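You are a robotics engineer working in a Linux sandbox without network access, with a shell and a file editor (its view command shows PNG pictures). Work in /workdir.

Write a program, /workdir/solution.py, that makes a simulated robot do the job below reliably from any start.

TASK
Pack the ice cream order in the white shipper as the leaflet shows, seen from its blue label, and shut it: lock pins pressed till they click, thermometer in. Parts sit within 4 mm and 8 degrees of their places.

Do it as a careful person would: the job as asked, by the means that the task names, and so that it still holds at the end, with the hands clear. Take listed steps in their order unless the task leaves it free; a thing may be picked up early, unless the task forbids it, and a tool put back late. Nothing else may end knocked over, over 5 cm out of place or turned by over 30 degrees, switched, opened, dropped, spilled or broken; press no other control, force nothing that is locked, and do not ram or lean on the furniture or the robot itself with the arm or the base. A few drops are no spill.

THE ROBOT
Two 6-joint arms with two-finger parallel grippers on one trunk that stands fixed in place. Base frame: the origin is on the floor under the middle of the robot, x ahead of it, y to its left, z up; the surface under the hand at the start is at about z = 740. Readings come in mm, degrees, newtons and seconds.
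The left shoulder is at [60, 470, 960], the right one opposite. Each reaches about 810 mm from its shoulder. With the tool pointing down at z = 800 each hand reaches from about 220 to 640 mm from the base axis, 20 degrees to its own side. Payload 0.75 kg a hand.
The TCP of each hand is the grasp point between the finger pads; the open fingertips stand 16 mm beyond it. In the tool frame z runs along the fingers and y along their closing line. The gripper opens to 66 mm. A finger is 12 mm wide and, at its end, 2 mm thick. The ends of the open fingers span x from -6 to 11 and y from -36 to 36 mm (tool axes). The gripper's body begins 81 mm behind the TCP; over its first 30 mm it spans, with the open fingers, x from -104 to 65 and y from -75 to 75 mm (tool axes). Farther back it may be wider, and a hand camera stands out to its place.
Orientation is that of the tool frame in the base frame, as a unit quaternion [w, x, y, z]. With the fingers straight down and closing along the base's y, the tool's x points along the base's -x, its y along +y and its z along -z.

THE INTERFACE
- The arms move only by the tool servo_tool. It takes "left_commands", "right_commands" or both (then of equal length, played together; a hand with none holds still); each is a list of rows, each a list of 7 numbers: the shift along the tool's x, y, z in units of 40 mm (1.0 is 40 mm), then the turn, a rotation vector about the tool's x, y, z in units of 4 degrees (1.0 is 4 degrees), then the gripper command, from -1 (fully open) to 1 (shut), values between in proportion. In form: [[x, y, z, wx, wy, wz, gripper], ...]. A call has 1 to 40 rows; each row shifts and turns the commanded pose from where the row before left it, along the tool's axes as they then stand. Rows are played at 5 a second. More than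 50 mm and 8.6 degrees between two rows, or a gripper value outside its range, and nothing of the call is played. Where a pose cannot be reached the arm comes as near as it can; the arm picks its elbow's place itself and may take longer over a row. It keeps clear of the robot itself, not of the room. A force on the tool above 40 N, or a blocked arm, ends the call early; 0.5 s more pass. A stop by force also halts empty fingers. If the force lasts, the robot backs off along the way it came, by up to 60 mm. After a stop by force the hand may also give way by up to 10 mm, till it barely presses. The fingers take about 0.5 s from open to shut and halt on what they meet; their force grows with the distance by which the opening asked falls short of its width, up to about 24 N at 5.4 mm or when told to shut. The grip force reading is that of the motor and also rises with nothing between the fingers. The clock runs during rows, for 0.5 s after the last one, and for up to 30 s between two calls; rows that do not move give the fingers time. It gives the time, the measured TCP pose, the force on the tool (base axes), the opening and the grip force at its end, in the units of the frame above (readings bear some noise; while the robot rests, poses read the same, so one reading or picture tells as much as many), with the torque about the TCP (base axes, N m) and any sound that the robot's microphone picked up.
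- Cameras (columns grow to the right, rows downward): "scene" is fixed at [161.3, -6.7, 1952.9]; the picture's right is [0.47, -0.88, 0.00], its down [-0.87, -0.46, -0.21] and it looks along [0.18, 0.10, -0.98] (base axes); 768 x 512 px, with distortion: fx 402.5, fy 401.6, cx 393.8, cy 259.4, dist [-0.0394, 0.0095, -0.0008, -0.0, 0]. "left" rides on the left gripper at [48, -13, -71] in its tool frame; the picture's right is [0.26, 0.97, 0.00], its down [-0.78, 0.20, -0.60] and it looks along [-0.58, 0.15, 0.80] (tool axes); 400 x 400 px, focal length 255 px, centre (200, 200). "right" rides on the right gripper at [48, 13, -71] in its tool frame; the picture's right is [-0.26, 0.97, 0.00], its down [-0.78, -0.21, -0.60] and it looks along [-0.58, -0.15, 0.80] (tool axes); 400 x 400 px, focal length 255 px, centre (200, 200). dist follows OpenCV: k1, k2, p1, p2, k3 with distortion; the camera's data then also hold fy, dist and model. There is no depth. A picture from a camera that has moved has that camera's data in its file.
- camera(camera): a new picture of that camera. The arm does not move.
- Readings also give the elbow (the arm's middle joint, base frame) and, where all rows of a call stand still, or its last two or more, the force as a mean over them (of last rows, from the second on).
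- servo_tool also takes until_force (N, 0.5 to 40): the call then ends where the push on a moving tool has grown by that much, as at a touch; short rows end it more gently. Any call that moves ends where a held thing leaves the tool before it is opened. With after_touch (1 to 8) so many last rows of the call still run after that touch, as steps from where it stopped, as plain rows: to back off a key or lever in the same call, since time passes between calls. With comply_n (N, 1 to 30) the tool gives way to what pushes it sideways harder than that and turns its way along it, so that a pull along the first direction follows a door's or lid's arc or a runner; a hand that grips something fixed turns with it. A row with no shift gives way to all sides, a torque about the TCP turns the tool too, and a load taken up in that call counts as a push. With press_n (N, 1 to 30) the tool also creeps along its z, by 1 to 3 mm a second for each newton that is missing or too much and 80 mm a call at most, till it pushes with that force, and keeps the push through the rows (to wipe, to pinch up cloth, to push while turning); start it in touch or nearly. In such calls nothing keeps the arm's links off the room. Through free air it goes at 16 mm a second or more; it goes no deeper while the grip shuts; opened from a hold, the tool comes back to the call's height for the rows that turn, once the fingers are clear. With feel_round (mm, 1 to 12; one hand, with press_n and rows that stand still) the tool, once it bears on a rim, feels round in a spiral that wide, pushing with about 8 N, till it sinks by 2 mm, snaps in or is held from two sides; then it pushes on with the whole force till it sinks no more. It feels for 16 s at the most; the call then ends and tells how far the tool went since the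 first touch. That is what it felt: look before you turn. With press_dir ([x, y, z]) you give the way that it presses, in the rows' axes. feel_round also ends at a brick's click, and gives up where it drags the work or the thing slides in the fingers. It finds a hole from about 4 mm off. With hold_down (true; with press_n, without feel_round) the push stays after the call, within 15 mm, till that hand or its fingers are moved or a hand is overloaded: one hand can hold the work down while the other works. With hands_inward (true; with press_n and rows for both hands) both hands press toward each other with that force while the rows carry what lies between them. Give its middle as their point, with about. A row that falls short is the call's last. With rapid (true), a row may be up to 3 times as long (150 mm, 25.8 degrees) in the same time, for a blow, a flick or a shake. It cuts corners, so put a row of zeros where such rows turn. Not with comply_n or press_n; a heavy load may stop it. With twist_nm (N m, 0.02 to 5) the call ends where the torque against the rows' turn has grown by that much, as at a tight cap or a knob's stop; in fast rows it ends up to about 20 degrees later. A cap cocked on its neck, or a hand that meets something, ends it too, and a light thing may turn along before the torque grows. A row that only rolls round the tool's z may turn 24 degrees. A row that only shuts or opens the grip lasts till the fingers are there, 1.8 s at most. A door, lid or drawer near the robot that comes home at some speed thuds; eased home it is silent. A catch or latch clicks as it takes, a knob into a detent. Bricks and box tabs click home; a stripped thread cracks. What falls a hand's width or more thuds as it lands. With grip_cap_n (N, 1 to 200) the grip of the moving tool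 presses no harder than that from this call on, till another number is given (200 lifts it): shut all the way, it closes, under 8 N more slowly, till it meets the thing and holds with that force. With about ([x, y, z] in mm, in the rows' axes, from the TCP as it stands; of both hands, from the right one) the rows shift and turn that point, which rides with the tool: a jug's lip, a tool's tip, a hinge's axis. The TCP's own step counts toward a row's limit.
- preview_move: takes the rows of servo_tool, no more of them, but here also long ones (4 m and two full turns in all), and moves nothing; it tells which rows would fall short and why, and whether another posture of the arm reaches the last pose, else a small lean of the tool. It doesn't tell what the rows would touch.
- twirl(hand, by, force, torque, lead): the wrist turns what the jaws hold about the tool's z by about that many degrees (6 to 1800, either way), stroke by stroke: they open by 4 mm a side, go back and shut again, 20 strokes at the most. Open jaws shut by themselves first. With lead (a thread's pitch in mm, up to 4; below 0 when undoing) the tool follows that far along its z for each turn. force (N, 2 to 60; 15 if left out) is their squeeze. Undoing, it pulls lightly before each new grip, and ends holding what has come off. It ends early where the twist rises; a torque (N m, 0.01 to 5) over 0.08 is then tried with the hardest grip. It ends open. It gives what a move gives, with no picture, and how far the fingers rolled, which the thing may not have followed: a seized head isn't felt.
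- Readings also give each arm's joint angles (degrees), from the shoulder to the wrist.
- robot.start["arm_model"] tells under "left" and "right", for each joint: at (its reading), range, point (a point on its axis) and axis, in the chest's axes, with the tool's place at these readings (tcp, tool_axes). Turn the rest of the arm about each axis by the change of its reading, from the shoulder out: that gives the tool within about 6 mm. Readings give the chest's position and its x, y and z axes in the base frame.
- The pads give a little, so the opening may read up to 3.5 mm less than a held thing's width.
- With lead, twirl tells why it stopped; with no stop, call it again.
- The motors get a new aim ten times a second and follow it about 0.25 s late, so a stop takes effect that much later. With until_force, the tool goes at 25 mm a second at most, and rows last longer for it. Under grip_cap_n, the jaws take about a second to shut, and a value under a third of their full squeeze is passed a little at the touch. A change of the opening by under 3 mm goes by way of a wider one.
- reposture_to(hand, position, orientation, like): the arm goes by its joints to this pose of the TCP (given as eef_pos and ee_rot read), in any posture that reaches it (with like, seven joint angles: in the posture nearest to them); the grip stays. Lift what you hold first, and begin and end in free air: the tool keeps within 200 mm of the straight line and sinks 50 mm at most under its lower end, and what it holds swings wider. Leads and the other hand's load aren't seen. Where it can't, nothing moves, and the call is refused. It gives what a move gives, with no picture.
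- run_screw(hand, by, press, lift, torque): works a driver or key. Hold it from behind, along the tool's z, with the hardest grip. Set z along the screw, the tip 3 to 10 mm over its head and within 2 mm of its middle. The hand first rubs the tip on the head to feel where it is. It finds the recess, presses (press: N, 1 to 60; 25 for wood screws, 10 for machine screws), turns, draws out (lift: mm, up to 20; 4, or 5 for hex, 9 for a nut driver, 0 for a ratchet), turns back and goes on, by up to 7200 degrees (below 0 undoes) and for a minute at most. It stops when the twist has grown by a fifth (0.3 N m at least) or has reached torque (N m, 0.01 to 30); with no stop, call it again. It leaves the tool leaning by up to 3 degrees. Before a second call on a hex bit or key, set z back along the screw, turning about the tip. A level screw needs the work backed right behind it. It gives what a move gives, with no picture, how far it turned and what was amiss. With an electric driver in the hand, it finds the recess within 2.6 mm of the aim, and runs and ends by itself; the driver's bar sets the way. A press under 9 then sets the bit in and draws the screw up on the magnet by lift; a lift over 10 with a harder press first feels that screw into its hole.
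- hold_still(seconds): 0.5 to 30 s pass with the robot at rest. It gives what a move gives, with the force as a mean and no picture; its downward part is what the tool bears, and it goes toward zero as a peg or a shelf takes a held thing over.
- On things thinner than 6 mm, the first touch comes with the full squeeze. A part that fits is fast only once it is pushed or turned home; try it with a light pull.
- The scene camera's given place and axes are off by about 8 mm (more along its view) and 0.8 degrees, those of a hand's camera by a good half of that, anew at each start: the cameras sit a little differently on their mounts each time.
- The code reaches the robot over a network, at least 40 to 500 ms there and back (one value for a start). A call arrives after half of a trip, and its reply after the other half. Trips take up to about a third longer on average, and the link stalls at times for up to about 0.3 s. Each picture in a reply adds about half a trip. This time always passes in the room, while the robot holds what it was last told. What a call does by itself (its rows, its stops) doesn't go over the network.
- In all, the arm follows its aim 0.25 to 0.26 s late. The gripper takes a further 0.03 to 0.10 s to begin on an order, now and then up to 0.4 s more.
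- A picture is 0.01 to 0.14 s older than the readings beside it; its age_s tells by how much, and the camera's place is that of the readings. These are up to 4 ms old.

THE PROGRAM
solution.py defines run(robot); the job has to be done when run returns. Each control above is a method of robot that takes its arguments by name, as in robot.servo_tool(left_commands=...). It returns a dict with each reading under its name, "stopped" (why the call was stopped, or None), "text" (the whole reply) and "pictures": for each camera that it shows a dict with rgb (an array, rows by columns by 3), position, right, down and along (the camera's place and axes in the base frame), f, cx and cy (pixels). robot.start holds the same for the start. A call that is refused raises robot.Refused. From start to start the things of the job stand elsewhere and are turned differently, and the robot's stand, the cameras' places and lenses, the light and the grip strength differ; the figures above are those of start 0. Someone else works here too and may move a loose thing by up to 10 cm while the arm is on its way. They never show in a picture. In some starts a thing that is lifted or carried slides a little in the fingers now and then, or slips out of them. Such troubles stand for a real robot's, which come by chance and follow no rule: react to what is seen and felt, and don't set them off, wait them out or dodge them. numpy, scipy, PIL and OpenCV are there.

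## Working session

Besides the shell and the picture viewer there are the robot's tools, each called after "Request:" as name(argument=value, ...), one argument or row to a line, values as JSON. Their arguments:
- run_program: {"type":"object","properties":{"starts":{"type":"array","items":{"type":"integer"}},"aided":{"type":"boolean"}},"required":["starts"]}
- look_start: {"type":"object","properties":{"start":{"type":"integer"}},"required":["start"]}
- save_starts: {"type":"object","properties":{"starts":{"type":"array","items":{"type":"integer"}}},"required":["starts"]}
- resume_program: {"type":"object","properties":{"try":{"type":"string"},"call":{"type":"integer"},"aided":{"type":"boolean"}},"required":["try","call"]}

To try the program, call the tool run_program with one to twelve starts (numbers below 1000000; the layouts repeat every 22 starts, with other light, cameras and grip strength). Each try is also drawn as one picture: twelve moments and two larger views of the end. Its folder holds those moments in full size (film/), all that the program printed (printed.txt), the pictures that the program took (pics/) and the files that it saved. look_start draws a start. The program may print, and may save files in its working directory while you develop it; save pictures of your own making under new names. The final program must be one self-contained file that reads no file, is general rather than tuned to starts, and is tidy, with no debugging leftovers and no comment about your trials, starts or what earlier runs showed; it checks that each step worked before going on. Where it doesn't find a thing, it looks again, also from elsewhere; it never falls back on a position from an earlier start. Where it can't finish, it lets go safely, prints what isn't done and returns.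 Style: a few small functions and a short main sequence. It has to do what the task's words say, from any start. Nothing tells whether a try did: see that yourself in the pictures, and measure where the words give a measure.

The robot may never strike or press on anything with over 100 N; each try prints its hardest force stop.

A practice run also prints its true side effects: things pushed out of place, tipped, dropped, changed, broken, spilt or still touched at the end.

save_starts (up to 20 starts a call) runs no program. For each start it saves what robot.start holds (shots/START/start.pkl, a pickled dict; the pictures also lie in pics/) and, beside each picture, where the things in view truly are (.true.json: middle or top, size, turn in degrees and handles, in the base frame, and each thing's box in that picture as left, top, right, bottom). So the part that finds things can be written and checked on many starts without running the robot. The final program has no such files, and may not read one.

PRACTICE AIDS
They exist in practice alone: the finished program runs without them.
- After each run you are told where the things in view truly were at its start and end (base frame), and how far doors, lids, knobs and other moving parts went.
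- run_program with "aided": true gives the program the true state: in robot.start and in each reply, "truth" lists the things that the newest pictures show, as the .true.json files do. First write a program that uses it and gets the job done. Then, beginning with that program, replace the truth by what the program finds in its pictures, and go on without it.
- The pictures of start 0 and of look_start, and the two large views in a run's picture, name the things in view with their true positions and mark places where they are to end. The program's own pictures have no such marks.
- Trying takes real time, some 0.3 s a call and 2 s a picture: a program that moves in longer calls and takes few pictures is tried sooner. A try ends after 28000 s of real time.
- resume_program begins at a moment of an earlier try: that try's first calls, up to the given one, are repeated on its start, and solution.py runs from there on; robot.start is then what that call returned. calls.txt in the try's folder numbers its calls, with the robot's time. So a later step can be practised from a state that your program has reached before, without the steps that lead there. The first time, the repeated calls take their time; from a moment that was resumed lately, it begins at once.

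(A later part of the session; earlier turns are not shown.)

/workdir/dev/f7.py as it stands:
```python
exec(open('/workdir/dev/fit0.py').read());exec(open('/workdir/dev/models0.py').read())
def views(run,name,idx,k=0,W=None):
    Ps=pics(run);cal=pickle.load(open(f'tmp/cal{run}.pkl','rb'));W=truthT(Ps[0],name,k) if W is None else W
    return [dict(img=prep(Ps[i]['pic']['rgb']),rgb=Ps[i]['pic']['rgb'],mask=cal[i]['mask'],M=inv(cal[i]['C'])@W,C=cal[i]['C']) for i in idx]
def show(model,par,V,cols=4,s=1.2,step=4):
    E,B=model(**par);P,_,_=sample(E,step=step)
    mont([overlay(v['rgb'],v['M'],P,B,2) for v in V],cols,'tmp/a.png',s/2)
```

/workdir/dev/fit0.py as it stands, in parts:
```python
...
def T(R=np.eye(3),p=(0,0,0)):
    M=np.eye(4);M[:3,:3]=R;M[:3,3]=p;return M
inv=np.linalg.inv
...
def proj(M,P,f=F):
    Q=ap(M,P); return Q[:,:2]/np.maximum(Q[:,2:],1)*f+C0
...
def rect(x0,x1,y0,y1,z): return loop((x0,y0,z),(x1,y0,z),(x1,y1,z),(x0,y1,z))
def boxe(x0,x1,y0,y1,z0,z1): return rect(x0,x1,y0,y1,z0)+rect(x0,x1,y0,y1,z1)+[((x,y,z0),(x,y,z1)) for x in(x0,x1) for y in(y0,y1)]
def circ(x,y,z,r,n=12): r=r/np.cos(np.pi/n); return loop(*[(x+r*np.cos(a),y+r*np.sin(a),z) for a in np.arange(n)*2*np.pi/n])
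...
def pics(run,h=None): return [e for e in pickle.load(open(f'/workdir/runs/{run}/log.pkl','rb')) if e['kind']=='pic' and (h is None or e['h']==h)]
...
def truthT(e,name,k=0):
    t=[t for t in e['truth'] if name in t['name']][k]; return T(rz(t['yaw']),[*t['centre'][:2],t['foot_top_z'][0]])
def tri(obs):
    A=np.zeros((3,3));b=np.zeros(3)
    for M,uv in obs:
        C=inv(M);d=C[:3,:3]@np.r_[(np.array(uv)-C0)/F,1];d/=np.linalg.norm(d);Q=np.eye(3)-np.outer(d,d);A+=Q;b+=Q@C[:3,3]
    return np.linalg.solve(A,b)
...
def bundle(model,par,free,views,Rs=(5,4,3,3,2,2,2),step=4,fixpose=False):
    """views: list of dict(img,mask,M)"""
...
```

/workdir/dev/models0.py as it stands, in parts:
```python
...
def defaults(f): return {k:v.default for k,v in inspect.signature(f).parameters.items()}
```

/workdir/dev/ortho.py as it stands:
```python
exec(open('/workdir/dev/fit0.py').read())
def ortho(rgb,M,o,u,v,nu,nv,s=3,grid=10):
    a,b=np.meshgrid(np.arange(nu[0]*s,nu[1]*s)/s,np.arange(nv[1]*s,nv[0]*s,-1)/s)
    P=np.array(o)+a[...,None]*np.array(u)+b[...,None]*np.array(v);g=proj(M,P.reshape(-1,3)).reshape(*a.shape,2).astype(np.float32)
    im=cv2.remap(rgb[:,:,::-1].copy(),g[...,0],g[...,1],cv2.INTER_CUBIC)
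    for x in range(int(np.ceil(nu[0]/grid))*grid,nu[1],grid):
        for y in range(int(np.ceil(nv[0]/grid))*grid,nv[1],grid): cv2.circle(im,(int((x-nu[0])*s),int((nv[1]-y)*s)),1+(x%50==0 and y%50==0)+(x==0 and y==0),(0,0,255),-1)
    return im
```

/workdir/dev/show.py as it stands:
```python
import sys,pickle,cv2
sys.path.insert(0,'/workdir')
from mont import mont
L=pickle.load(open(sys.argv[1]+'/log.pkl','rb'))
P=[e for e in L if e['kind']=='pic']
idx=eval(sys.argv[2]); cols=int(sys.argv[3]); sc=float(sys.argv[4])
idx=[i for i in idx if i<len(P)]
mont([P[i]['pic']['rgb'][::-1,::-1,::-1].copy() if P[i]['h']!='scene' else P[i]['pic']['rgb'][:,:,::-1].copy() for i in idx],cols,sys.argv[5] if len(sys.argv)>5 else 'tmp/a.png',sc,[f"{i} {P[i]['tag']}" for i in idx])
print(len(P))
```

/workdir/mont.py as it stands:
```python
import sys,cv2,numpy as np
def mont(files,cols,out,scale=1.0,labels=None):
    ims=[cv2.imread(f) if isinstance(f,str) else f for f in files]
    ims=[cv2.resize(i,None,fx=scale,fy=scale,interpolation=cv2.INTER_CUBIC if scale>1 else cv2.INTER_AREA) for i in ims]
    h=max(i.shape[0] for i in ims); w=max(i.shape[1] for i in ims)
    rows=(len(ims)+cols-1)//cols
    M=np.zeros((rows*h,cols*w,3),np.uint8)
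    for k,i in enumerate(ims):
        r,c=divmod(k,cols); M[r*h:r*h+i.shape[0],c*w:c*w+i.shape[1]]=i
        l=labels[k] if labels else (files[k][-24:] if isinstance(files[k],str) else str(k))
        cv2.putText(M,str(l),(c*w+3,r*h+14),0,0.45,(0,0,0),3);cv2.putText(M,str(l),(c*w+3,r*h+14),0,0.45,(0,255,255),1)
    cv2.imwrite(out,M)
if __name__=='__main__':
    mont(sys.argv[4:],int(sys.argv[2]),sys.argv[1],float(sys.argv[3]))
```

View /workdir/tmp/a.png

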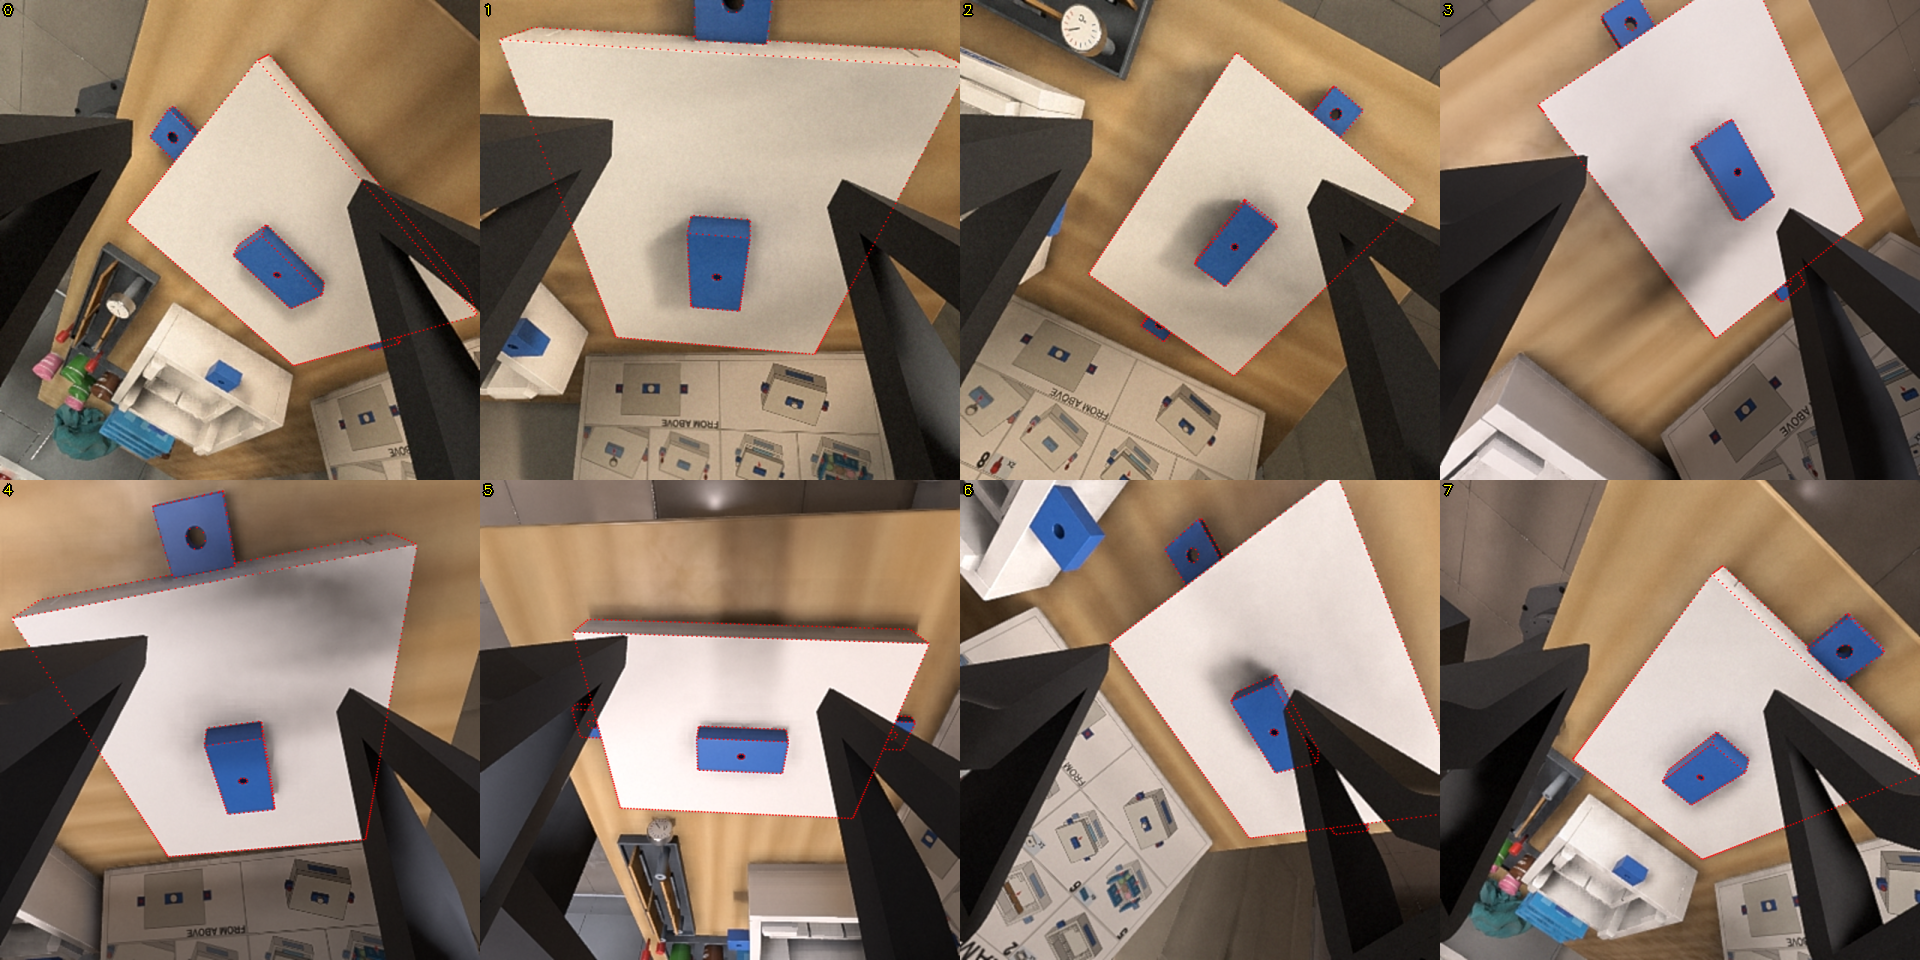

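View /workdir/tmp/b.png

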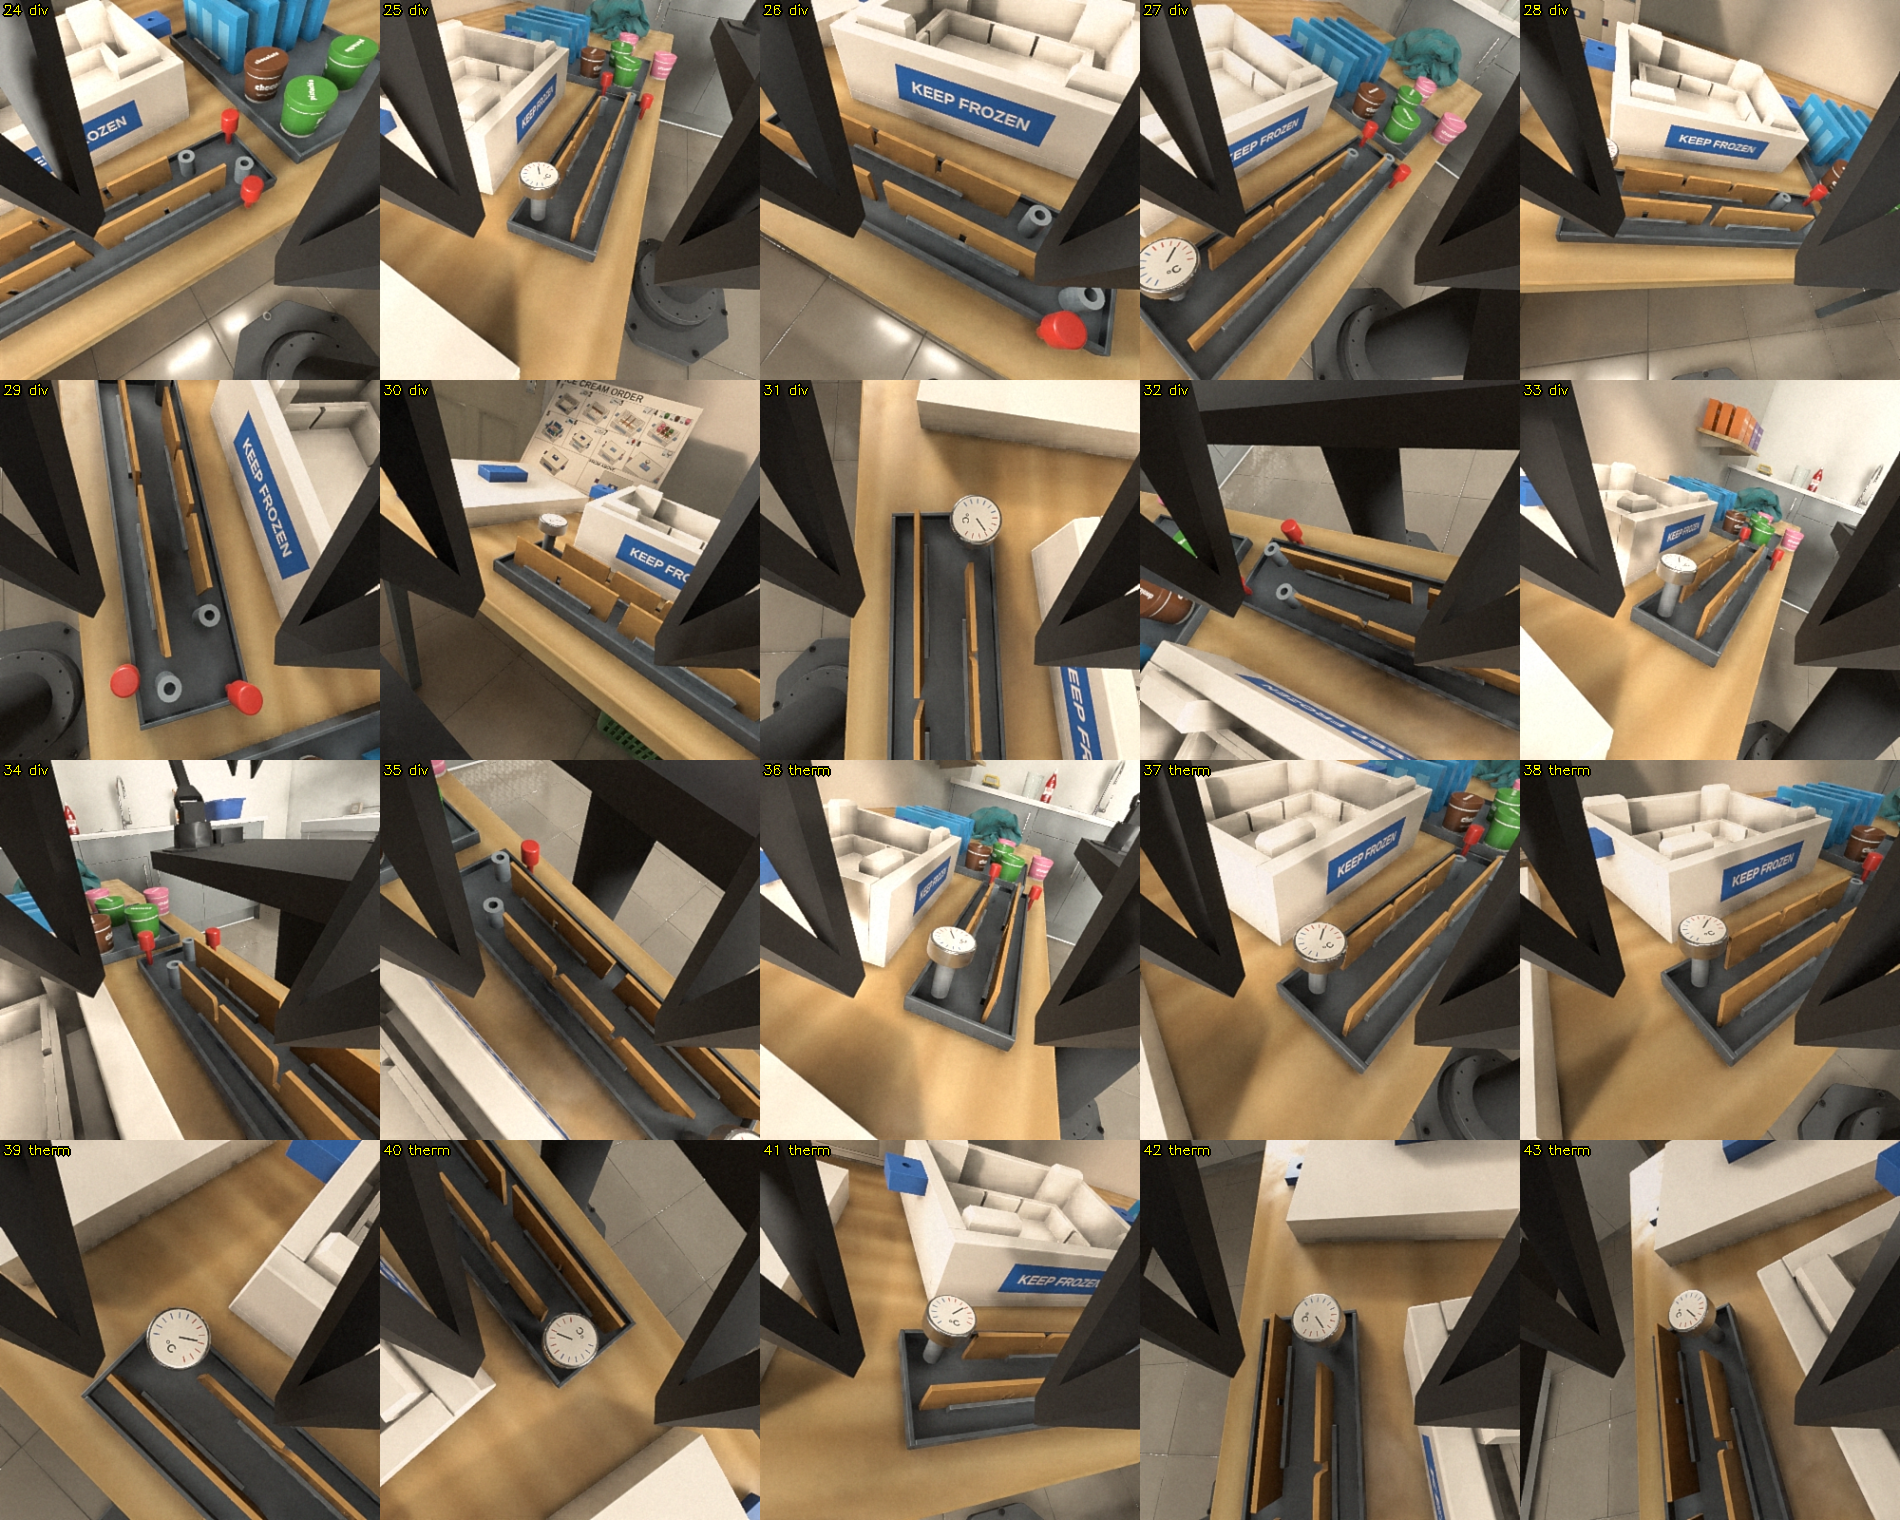

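```bash
cd /workdir; cat >> dev/models0.py <<'E'
def lid(a=150,b=117,H=36,ha=45,hb=22,hH=56,hr=3.5,ta=188,tb=20,t1=12,tx=169,tr=5.6,t0=0):
    E=boxe(-a,a,-b,b,t0,H)+boxe(-ha,ha,-hb,hb,H,hH)+circ(0,0,hH,hr,8);B=[(-a,a,-b,b,0,H),(-ha,ha,-hb,hb,0,hH)]
    for s in(1,-1):
        E+=boxe(s*a,s*ta,-tb,tb,t0,t1)+circ(s*tx,0,t1,tr,8);B+=[(0,s*ta,-tb,tb,t0,t1)]
    return E,B
E
cat > dev/t.py <<'E'
exec(open('/workdir/dev/f7.py').read());exec(open('/workdir/dev/ortho.py').read())
V=sum([views(r,'lid',range(9,19)) for r in('008_start8','008_start15','008_start17')],[])
par=defaults(lid);par=bundle(lid,par,list(par),V,Rs=(4,3,3,2,2,2),fixpose=True)
V=views('008_start8','long',range(24,44))
ims=[ortho(V[i]['rgb'],V[i]['M'],(0,0,z),(1,0,0),(0,1,0),(-200,220),(-90,50),s=2) for i,z in((5,10),(7,10),(2,10),(11,10))]
ims+=[ortho(V[i]['rgb'],V[i]['M'],(0,y,0),(1,0,0),(0,0,1),(-200,220),(-50,90),s=2) for i,y in((2,-2),(2,-44),(0,-2),(0,-44),(17,0),(13,0))]
mont(ims,2,'tmp/a.png',1)
E
python dev/t.py; python dev/show.py runs/008_start17 "list(range(36,44,2))+list(range(44,62,2))" 5 0.95 tmp/b.png
```

```text
a=149.58(0.02) b=116.36(0.02) H=37.57(0.02) ha=44.44(0.02) hb=21.54(0.02) hH=57.66(0.04) hr=3.29(0.05) ta=187.79(0.05) tb=19.01(0.04) t1=12.95(0.07) tx=168.35(0.08) tr=5.21(0.06) t0=0.62(0.08) med 0.6573623716831207
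67
```

View /workdir/tmp/a.png

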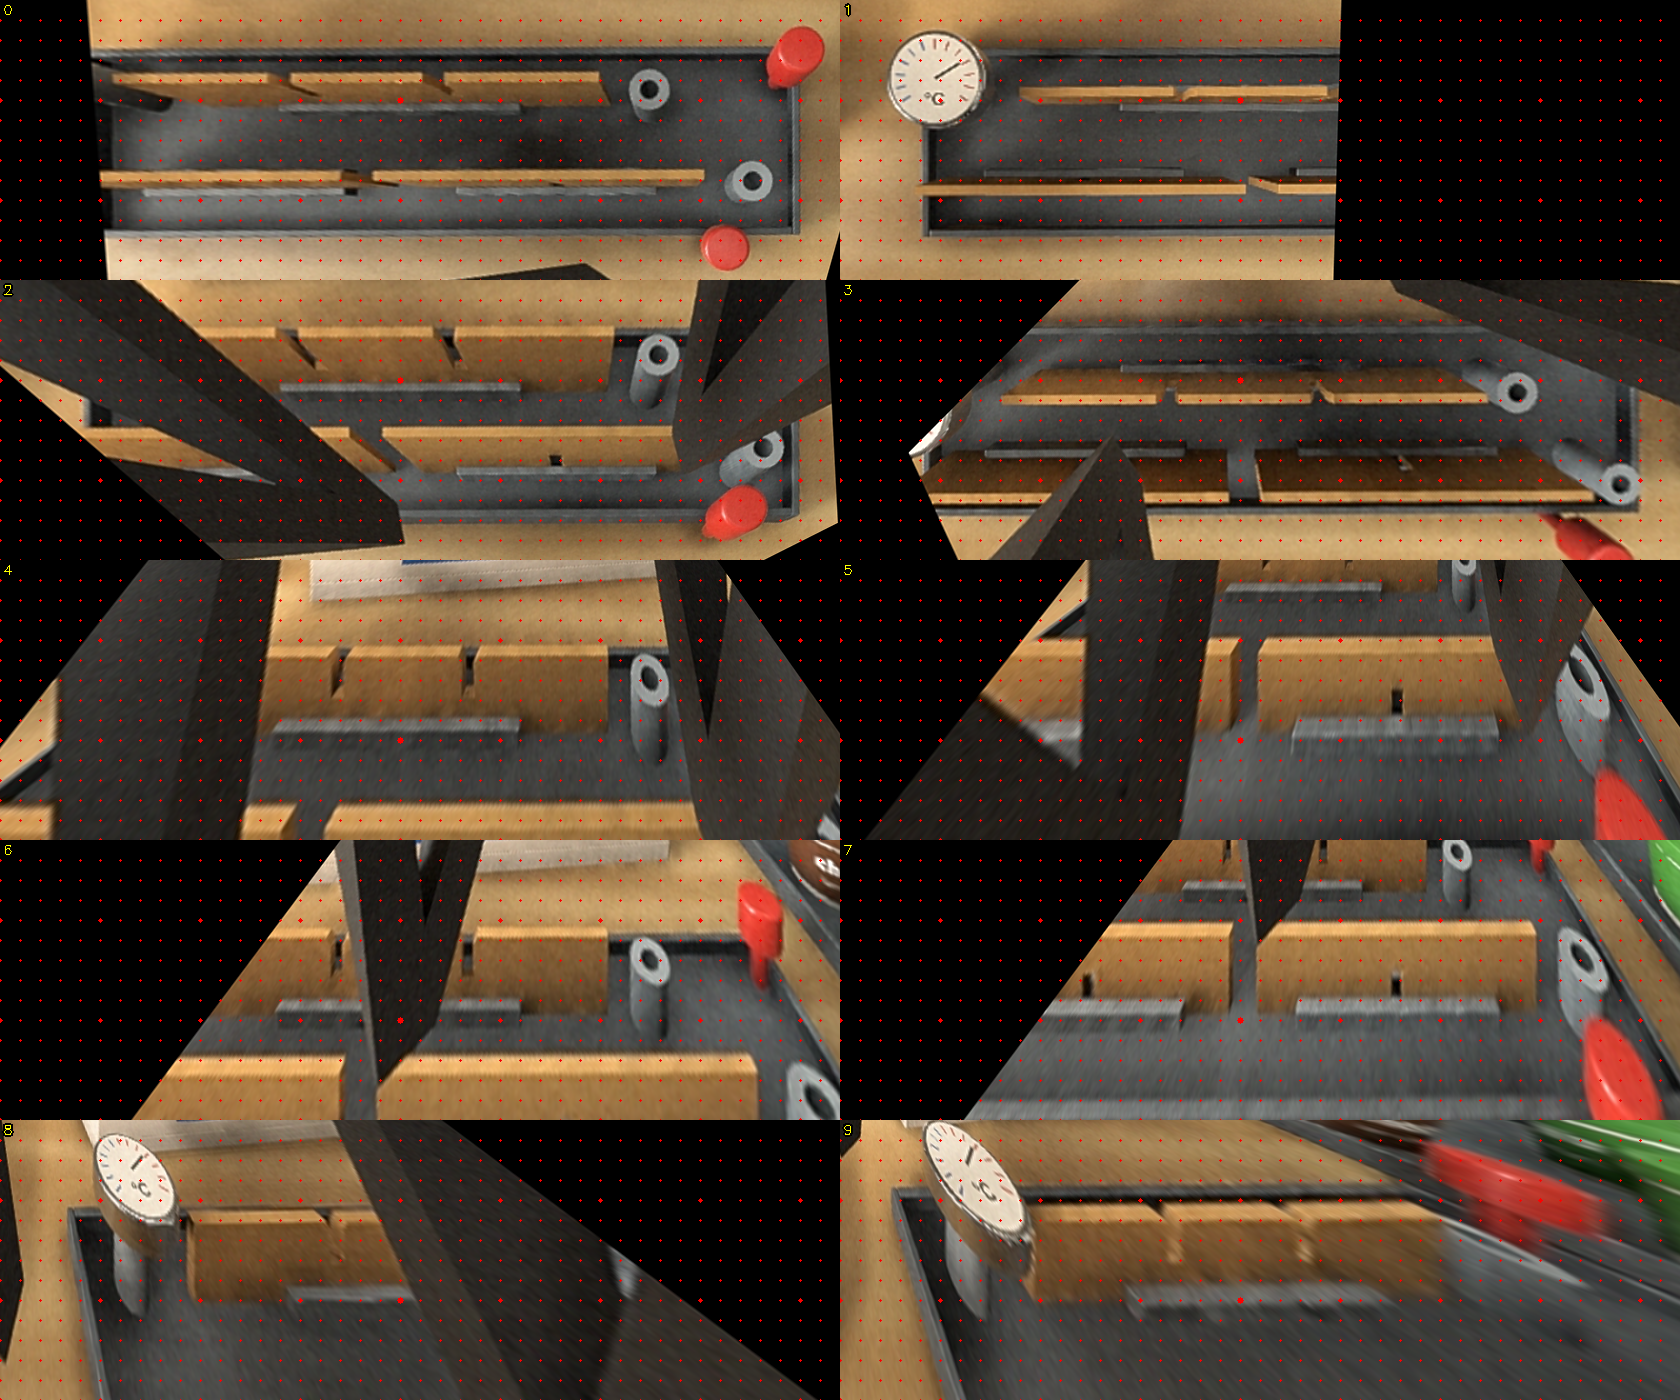

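View /workdir/tmp/b.png

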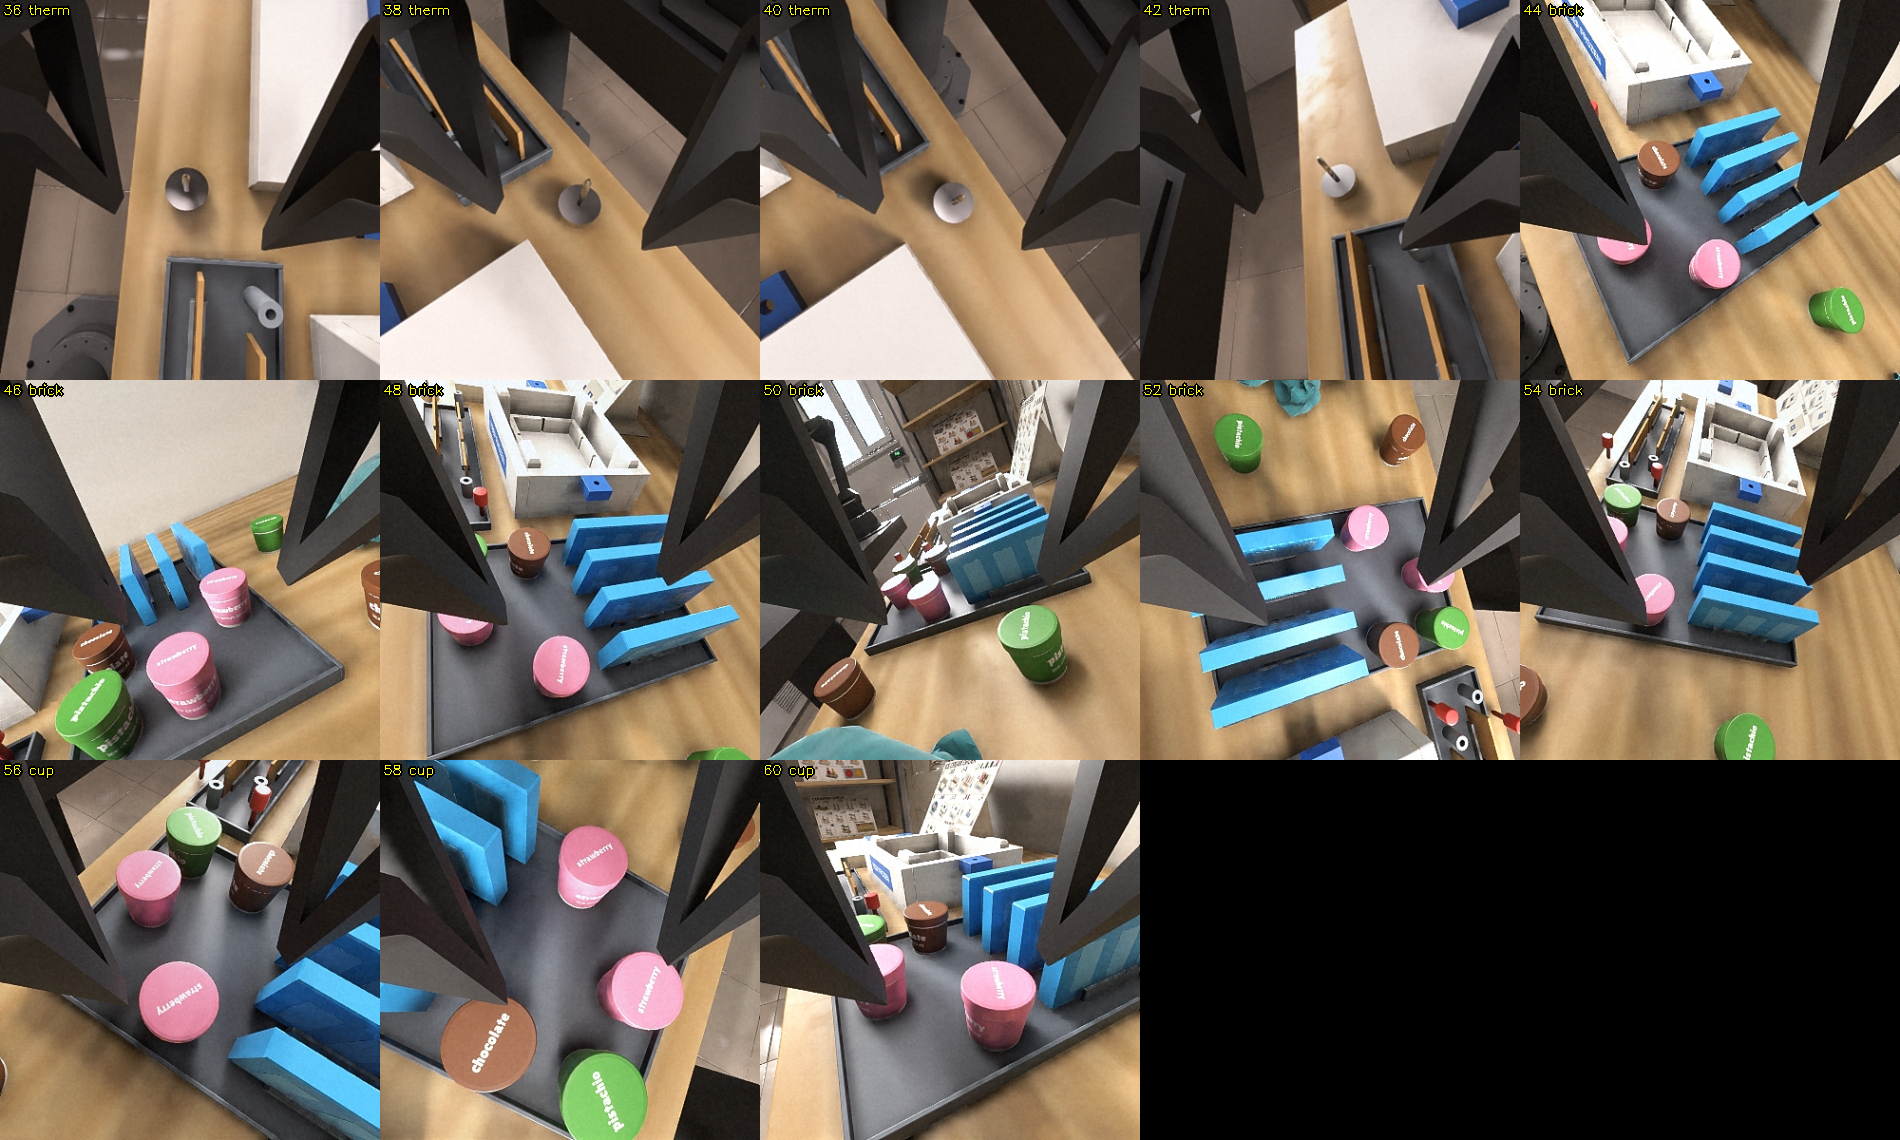

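```bash
cd /workdir; cat >> dev/models0.py <<'E'
def rack(x0=-158,x1=199,y0=-67,y1=26,H=10,t=3,zb=-8,ra=60,rb=50,rw=5.5,rh=7,sy=-42,sx=78,p1x=124,p1y=3,p2x=170,p2y=-40,tx=-132,ty=3,ph=30,th=44,pr=8,pi=4,tr=7,ti=3,dl=104,ds=71,dh=40,dt=2,sw=2.6,sc=4.5,sd=20):
    E=boxe(x0,x1,y0,y1,zb,H)+rect(x0+t,x1-t,y0+t,y1-t,H)+boxe(-ra,ra,-rw,rw,0,rh)+boxe(-dl,dl,-dt,dt,0,dh)
    B=[(x0,x1,y0,y1,zb,0),(x0,x0+t,y0,y1,zb,H),(x1,x1-t,y0,y1,zb,H),(x0,x1,y0,y0+t,zb,H),(x0,x1,y1,y1-t,zb,H),(-ra,ra,-rw,rw,0,rh),(-dl,dl,-dt,dt,0,dh)]
    for s in(1,-1):
        for b in((s*sx-rb,s*sx+rb,sy-rw,sy+rw,0,rh),(s*sx-ds,s*sx+ds,sy-dt,sy+dt,0,dh)): E+=boxe(*b);B.append(b)
    E+=circ(p1x,p1y,ph,pr)+circ(p1x,p1y,ph,pi,8)+circ(p2x,p2y,ph,pr)+circ(p2x,p2y,ph,pi,8)+circ(tx,ty,th,tr)+circ(tx,ty,th,ti,8)
    return E,B
def btray(x0=-262,x1=88,y0=-170,y1=50,H=10,t=3,zb=-8,a=75,b=9,h=82,d=50):
    E=boxe(x0,x1,y0,y1,zb,H)+rect(x0+t,x1-t,y0+t,y1-t,H)
    B=[(x0,x1,y0,y1,zb,0),(x0,x0+t,y0,y1,zb,H),(x1,x1-t,y0,y1,zb,H),(x0,x1,y0,y0+t,zb,H),(x0,x1,y1,y1-t,zb,H)]
    for k in range(4): c=(-a,a,-b-d*k,b-d*k,0,h);E+=boxe(*c);B.append(c)
    return E,B
E
cat > dev/t.py <<'E'
exec(open('/workdir/dev/f7.py').read());exec(open('/workdir/dev/ortho.py').read())
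R3=('008_start8','008_start15','008_start17')
V=sum([views(r,'long',range(24,44)) for r in R3],[])
par=defaults(rack);par=bundle(rack,par,[k for k in par if k not in('dl','dh','sw','sc','sd','sx')],V,Rs=(4,3,3,2,2,2,1.5))
V=sum([views(r,'brick',range(44,62)) for r in R3],[])
ims=[ortho(V[i]['rgb'],V[i]['M'],(0,0,z),(1,0,0),(0,1,0),(-300,120),(-220,100),s=1) for i,z in((36,10),(40,10),(44,10),(46,10))]
def side(run,name,k,idx,W=None):
    out=[]
    for v in views(run,name,idx,k,W):
        e=inv(v['M'])[:3,3];u=np.r_[-e[1],e[0],0];u/=np.linalg.norm(u);uv=proj(v['M'],[[0,0,25]])[0]
        if (uv>20).all() and (uv<380).all() and not v['mask'][int(uv[1]),int(uv[0])]:
            d=e/np.linalg.norm(e);out.append((np.hypot(*d[:2])/np.linalg.norm(e),ortho(v['rgb'],v['M'],(0,0,0),u,(0,0,1),(-35,35),(-25,95),s=4)))
    return [o[1] for o in sorted(out,key=lambda o:-o[0])]
mont(ims,4,'tmp/a.png',1)
Ps=pics('008_start8');print([t['name'] for t in Ps[29]['truth']])
W=truthT(Ps[29],'pin',0)
Ps=pics('008_start17');Wt=truthT(Ps[36],'therm')
ims=side('008_start17','straw',0,range(44,62))[:2]+side('008_start17','pist',1,range(44,62))[:1]+side('008_start8','',0,range(24,62),W)[:3]+side('008_start8','therm',0,range(24,44))[:3]+side('008_start17','',0,range(1,44),Wt)[:3]
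mont(ims,6,'tmp/b.png',1)
E
python dev/t.py
```

```text
x0=-160.00(0.03) x1=200.13(0.05) y0=-69.42(0.02) y1=25.42(0.01) H=8.28(0.02) t=3.52(0.01) zb=-6.73(0.04) ra=59.97(0.05) rb=49.86(0.04) rw=6.27(0.01) rh=9.01(0.03) sy=-41.99(0.01) p1x=125.61(0.07) p1y=0.82(0.04) p2x=170.94(0.07) p2y=-40.99(0.05) tx=-132.21(0.04) ty=3.00(0.03) ph=28.41(0.05) th=46.00(0.05) pr=6.50(0.03) pi=6.46(0.04) tr=8.09(0.03) ti=3.08(0.03) ds=70.93(0.02) dt=2.07(0.00) med 0.1634649708867073
['insulated shipper', 'shipper lid', 'slim ice brick', 'slim ice brick', 'slim ice brick', 'slim ice brick', 'strawberry ice cream cup', 'strawberry ice cream cup', 'chocolate ice cream cup', 'chocolate ice cream cup', 'pistachio ice cream cup', 'pistachio ice cream cup', 'long card divider', 'short card divider', 'short card divider', 'dial thermometer']Traceback (most recent call last):
  File "/workdir/dev/t.py", line 16, in <module>
    W=truthT(Ps[29],'pin',0)
  File "<string>", line 80, in truthT
IndexError: list index out of range
```

View /workdir/tmp/a.png

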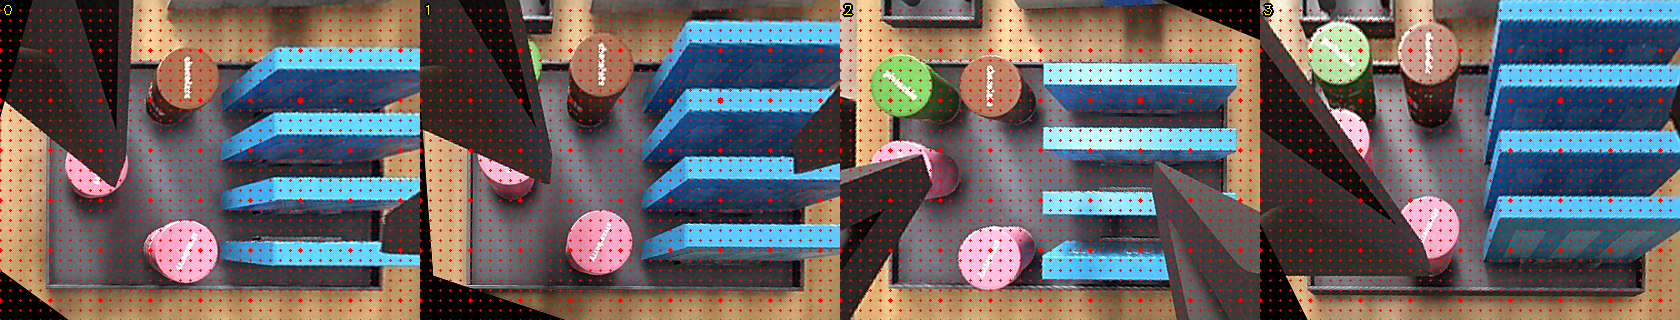

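View /workdir/tmp/b.png

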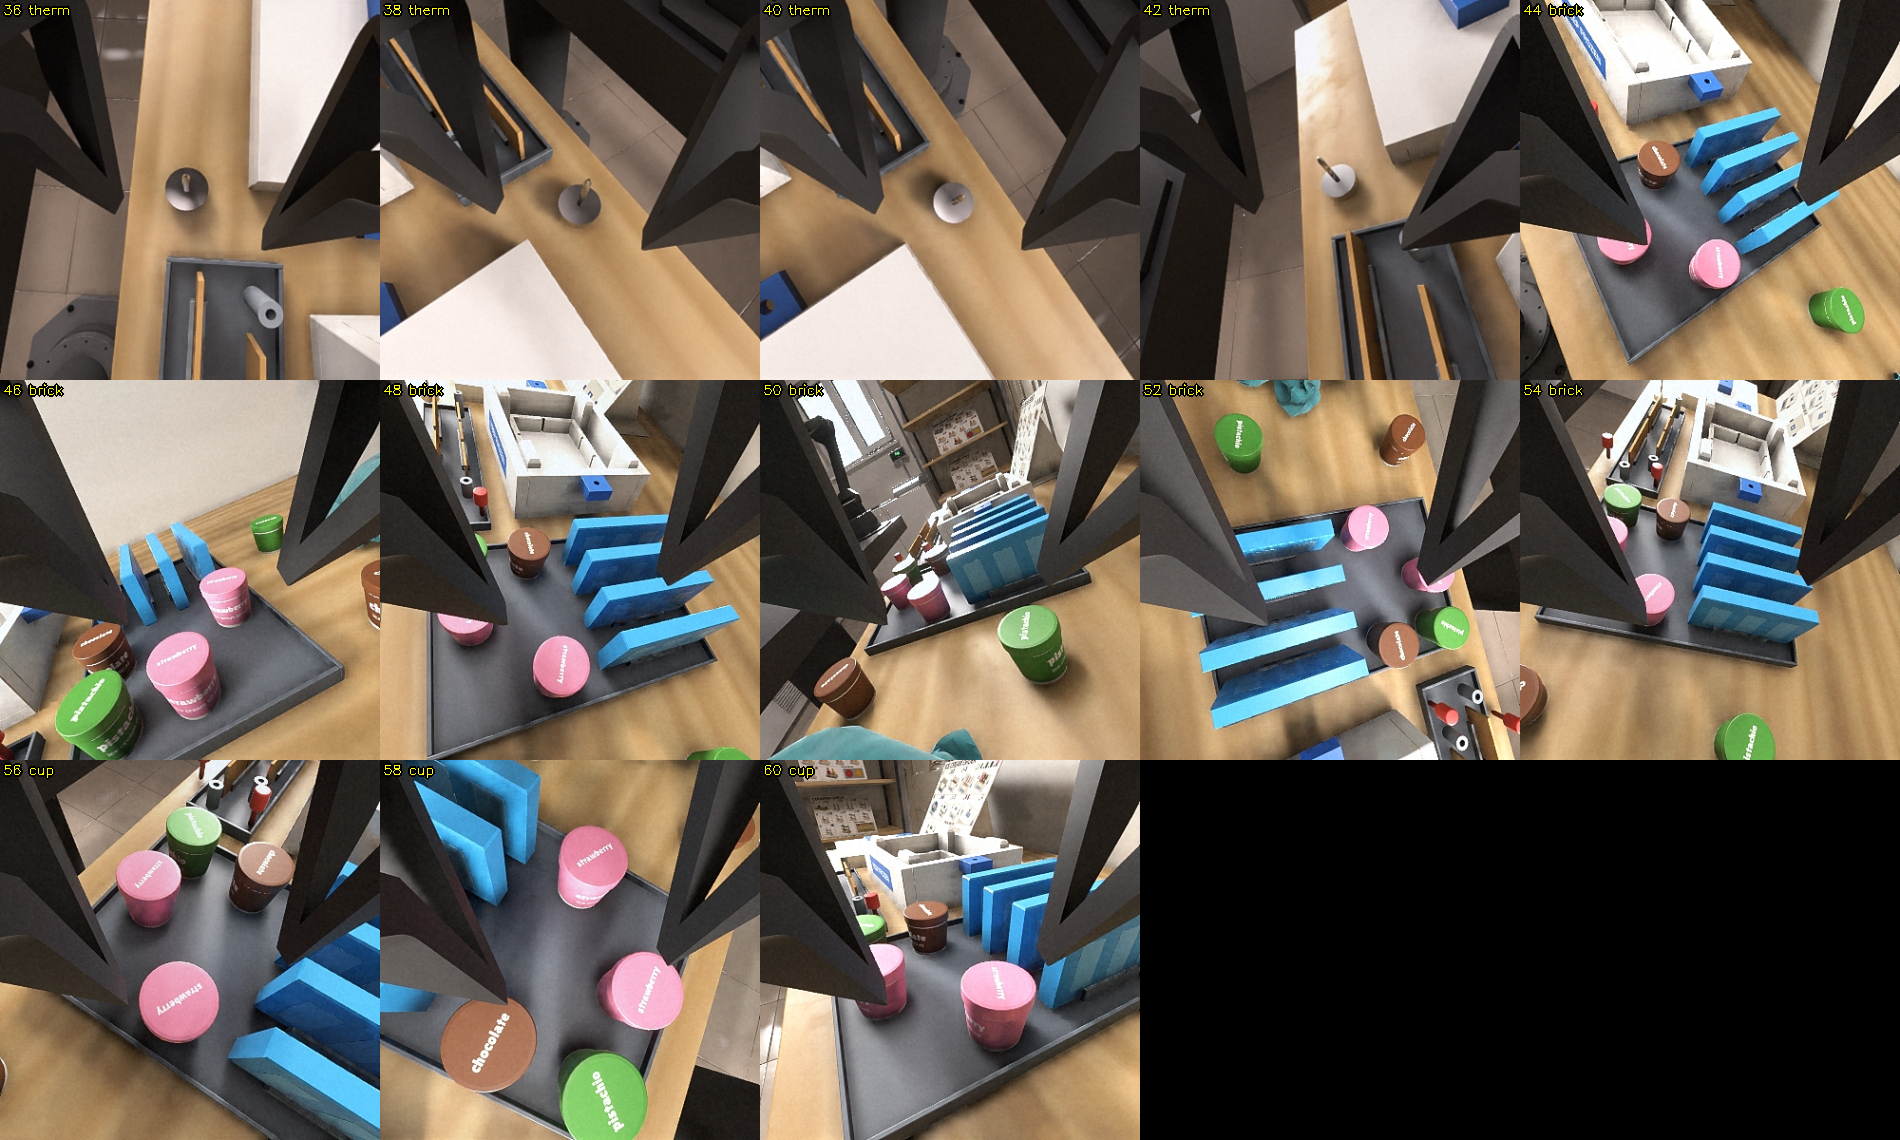

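```bash
cd /workdir
cat > dev/t.py <<'E'
exec(open('/workdir/dev/f7.py').read());exec(open('/workdir/dev/ortho.py').read())
R3=('008_start8','008_start15','008_start17')
V=sum([views(r,'brick',range(44,62)) for r in R3],[])
par=defaults(btray);par.update(x0=-250,x1=82,y0=-187,y1=37,H=8);par=bundle(btray,par,[k for k in par if k not in('a','h','d')],V,Rs=(4,3,3,2,2,2,1.5))
def side(run,name,k,idx,W=None):
    out=[]
    for v in views(run,name,idx,k,W):
        e=inv(v['M'])[:3,3];u=np.r_[-e[1],e[0],0];u/=np.linalg.norm(u);uv=proj(v['M'],[[0,0,25]])[0]
        if (uv>20).all() and (uv<380).all() and not v['mask'][int(uv[1]),int(uv[0])]:
            d=e/np.linalg.norm(e);out.append((np.hypot(*d[:2])/np.linalg.norm(e),ortho(v['rgb'],v['M'],(0,0,0),u,(0,0,1),(-35,35),(-25,95),s=4)))
    return [o[1] for o in sorted(out,key=lambda o:-o[0])]
V=views('008_start8','',[29,24,26],W=np.eye(4))
p=tri([(V[0]['M'],(399-124/.95,399-300/.95)),(V[1]['M'],(399-253/.95,399-184/.95)),(V[2]['M'],(399-306/.95,399-330/.95))]);print(p)
W=T(p=[p[0],p[1],740])
Ps=pics('008_start17');Wt=truthT(Ps[36],'therm')
ims=side('008_start17','straw',0,range(44,62))[:2]+side('008_start17','pist',1,range(44,62))[:1]+side('008_start8','',0,range(24,62),W)[:5]+side('008_start8','therm',0,range(24,44))[:3]+side('008_start17','',0,range(1,44),Wt)[:3]
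mont(ims,7,'tmp/b.png',1)
E
python dev/t.py && python dev/show.py runs/008_start15 "list(range(36,44))+[20,22]" 5 0.95 tmp/a.png
```

```text
x0=-249.62(0.03) x1=83.31(0.05) y0=-186.12(0.02) y1=36.94(0.02) H=8.59(0.03) t=-0.00(0.01) zb=-10.47(0.11) b=8.74(0.01) med 0.19649359583854675
[333.3   81.37 785.33]
67
```

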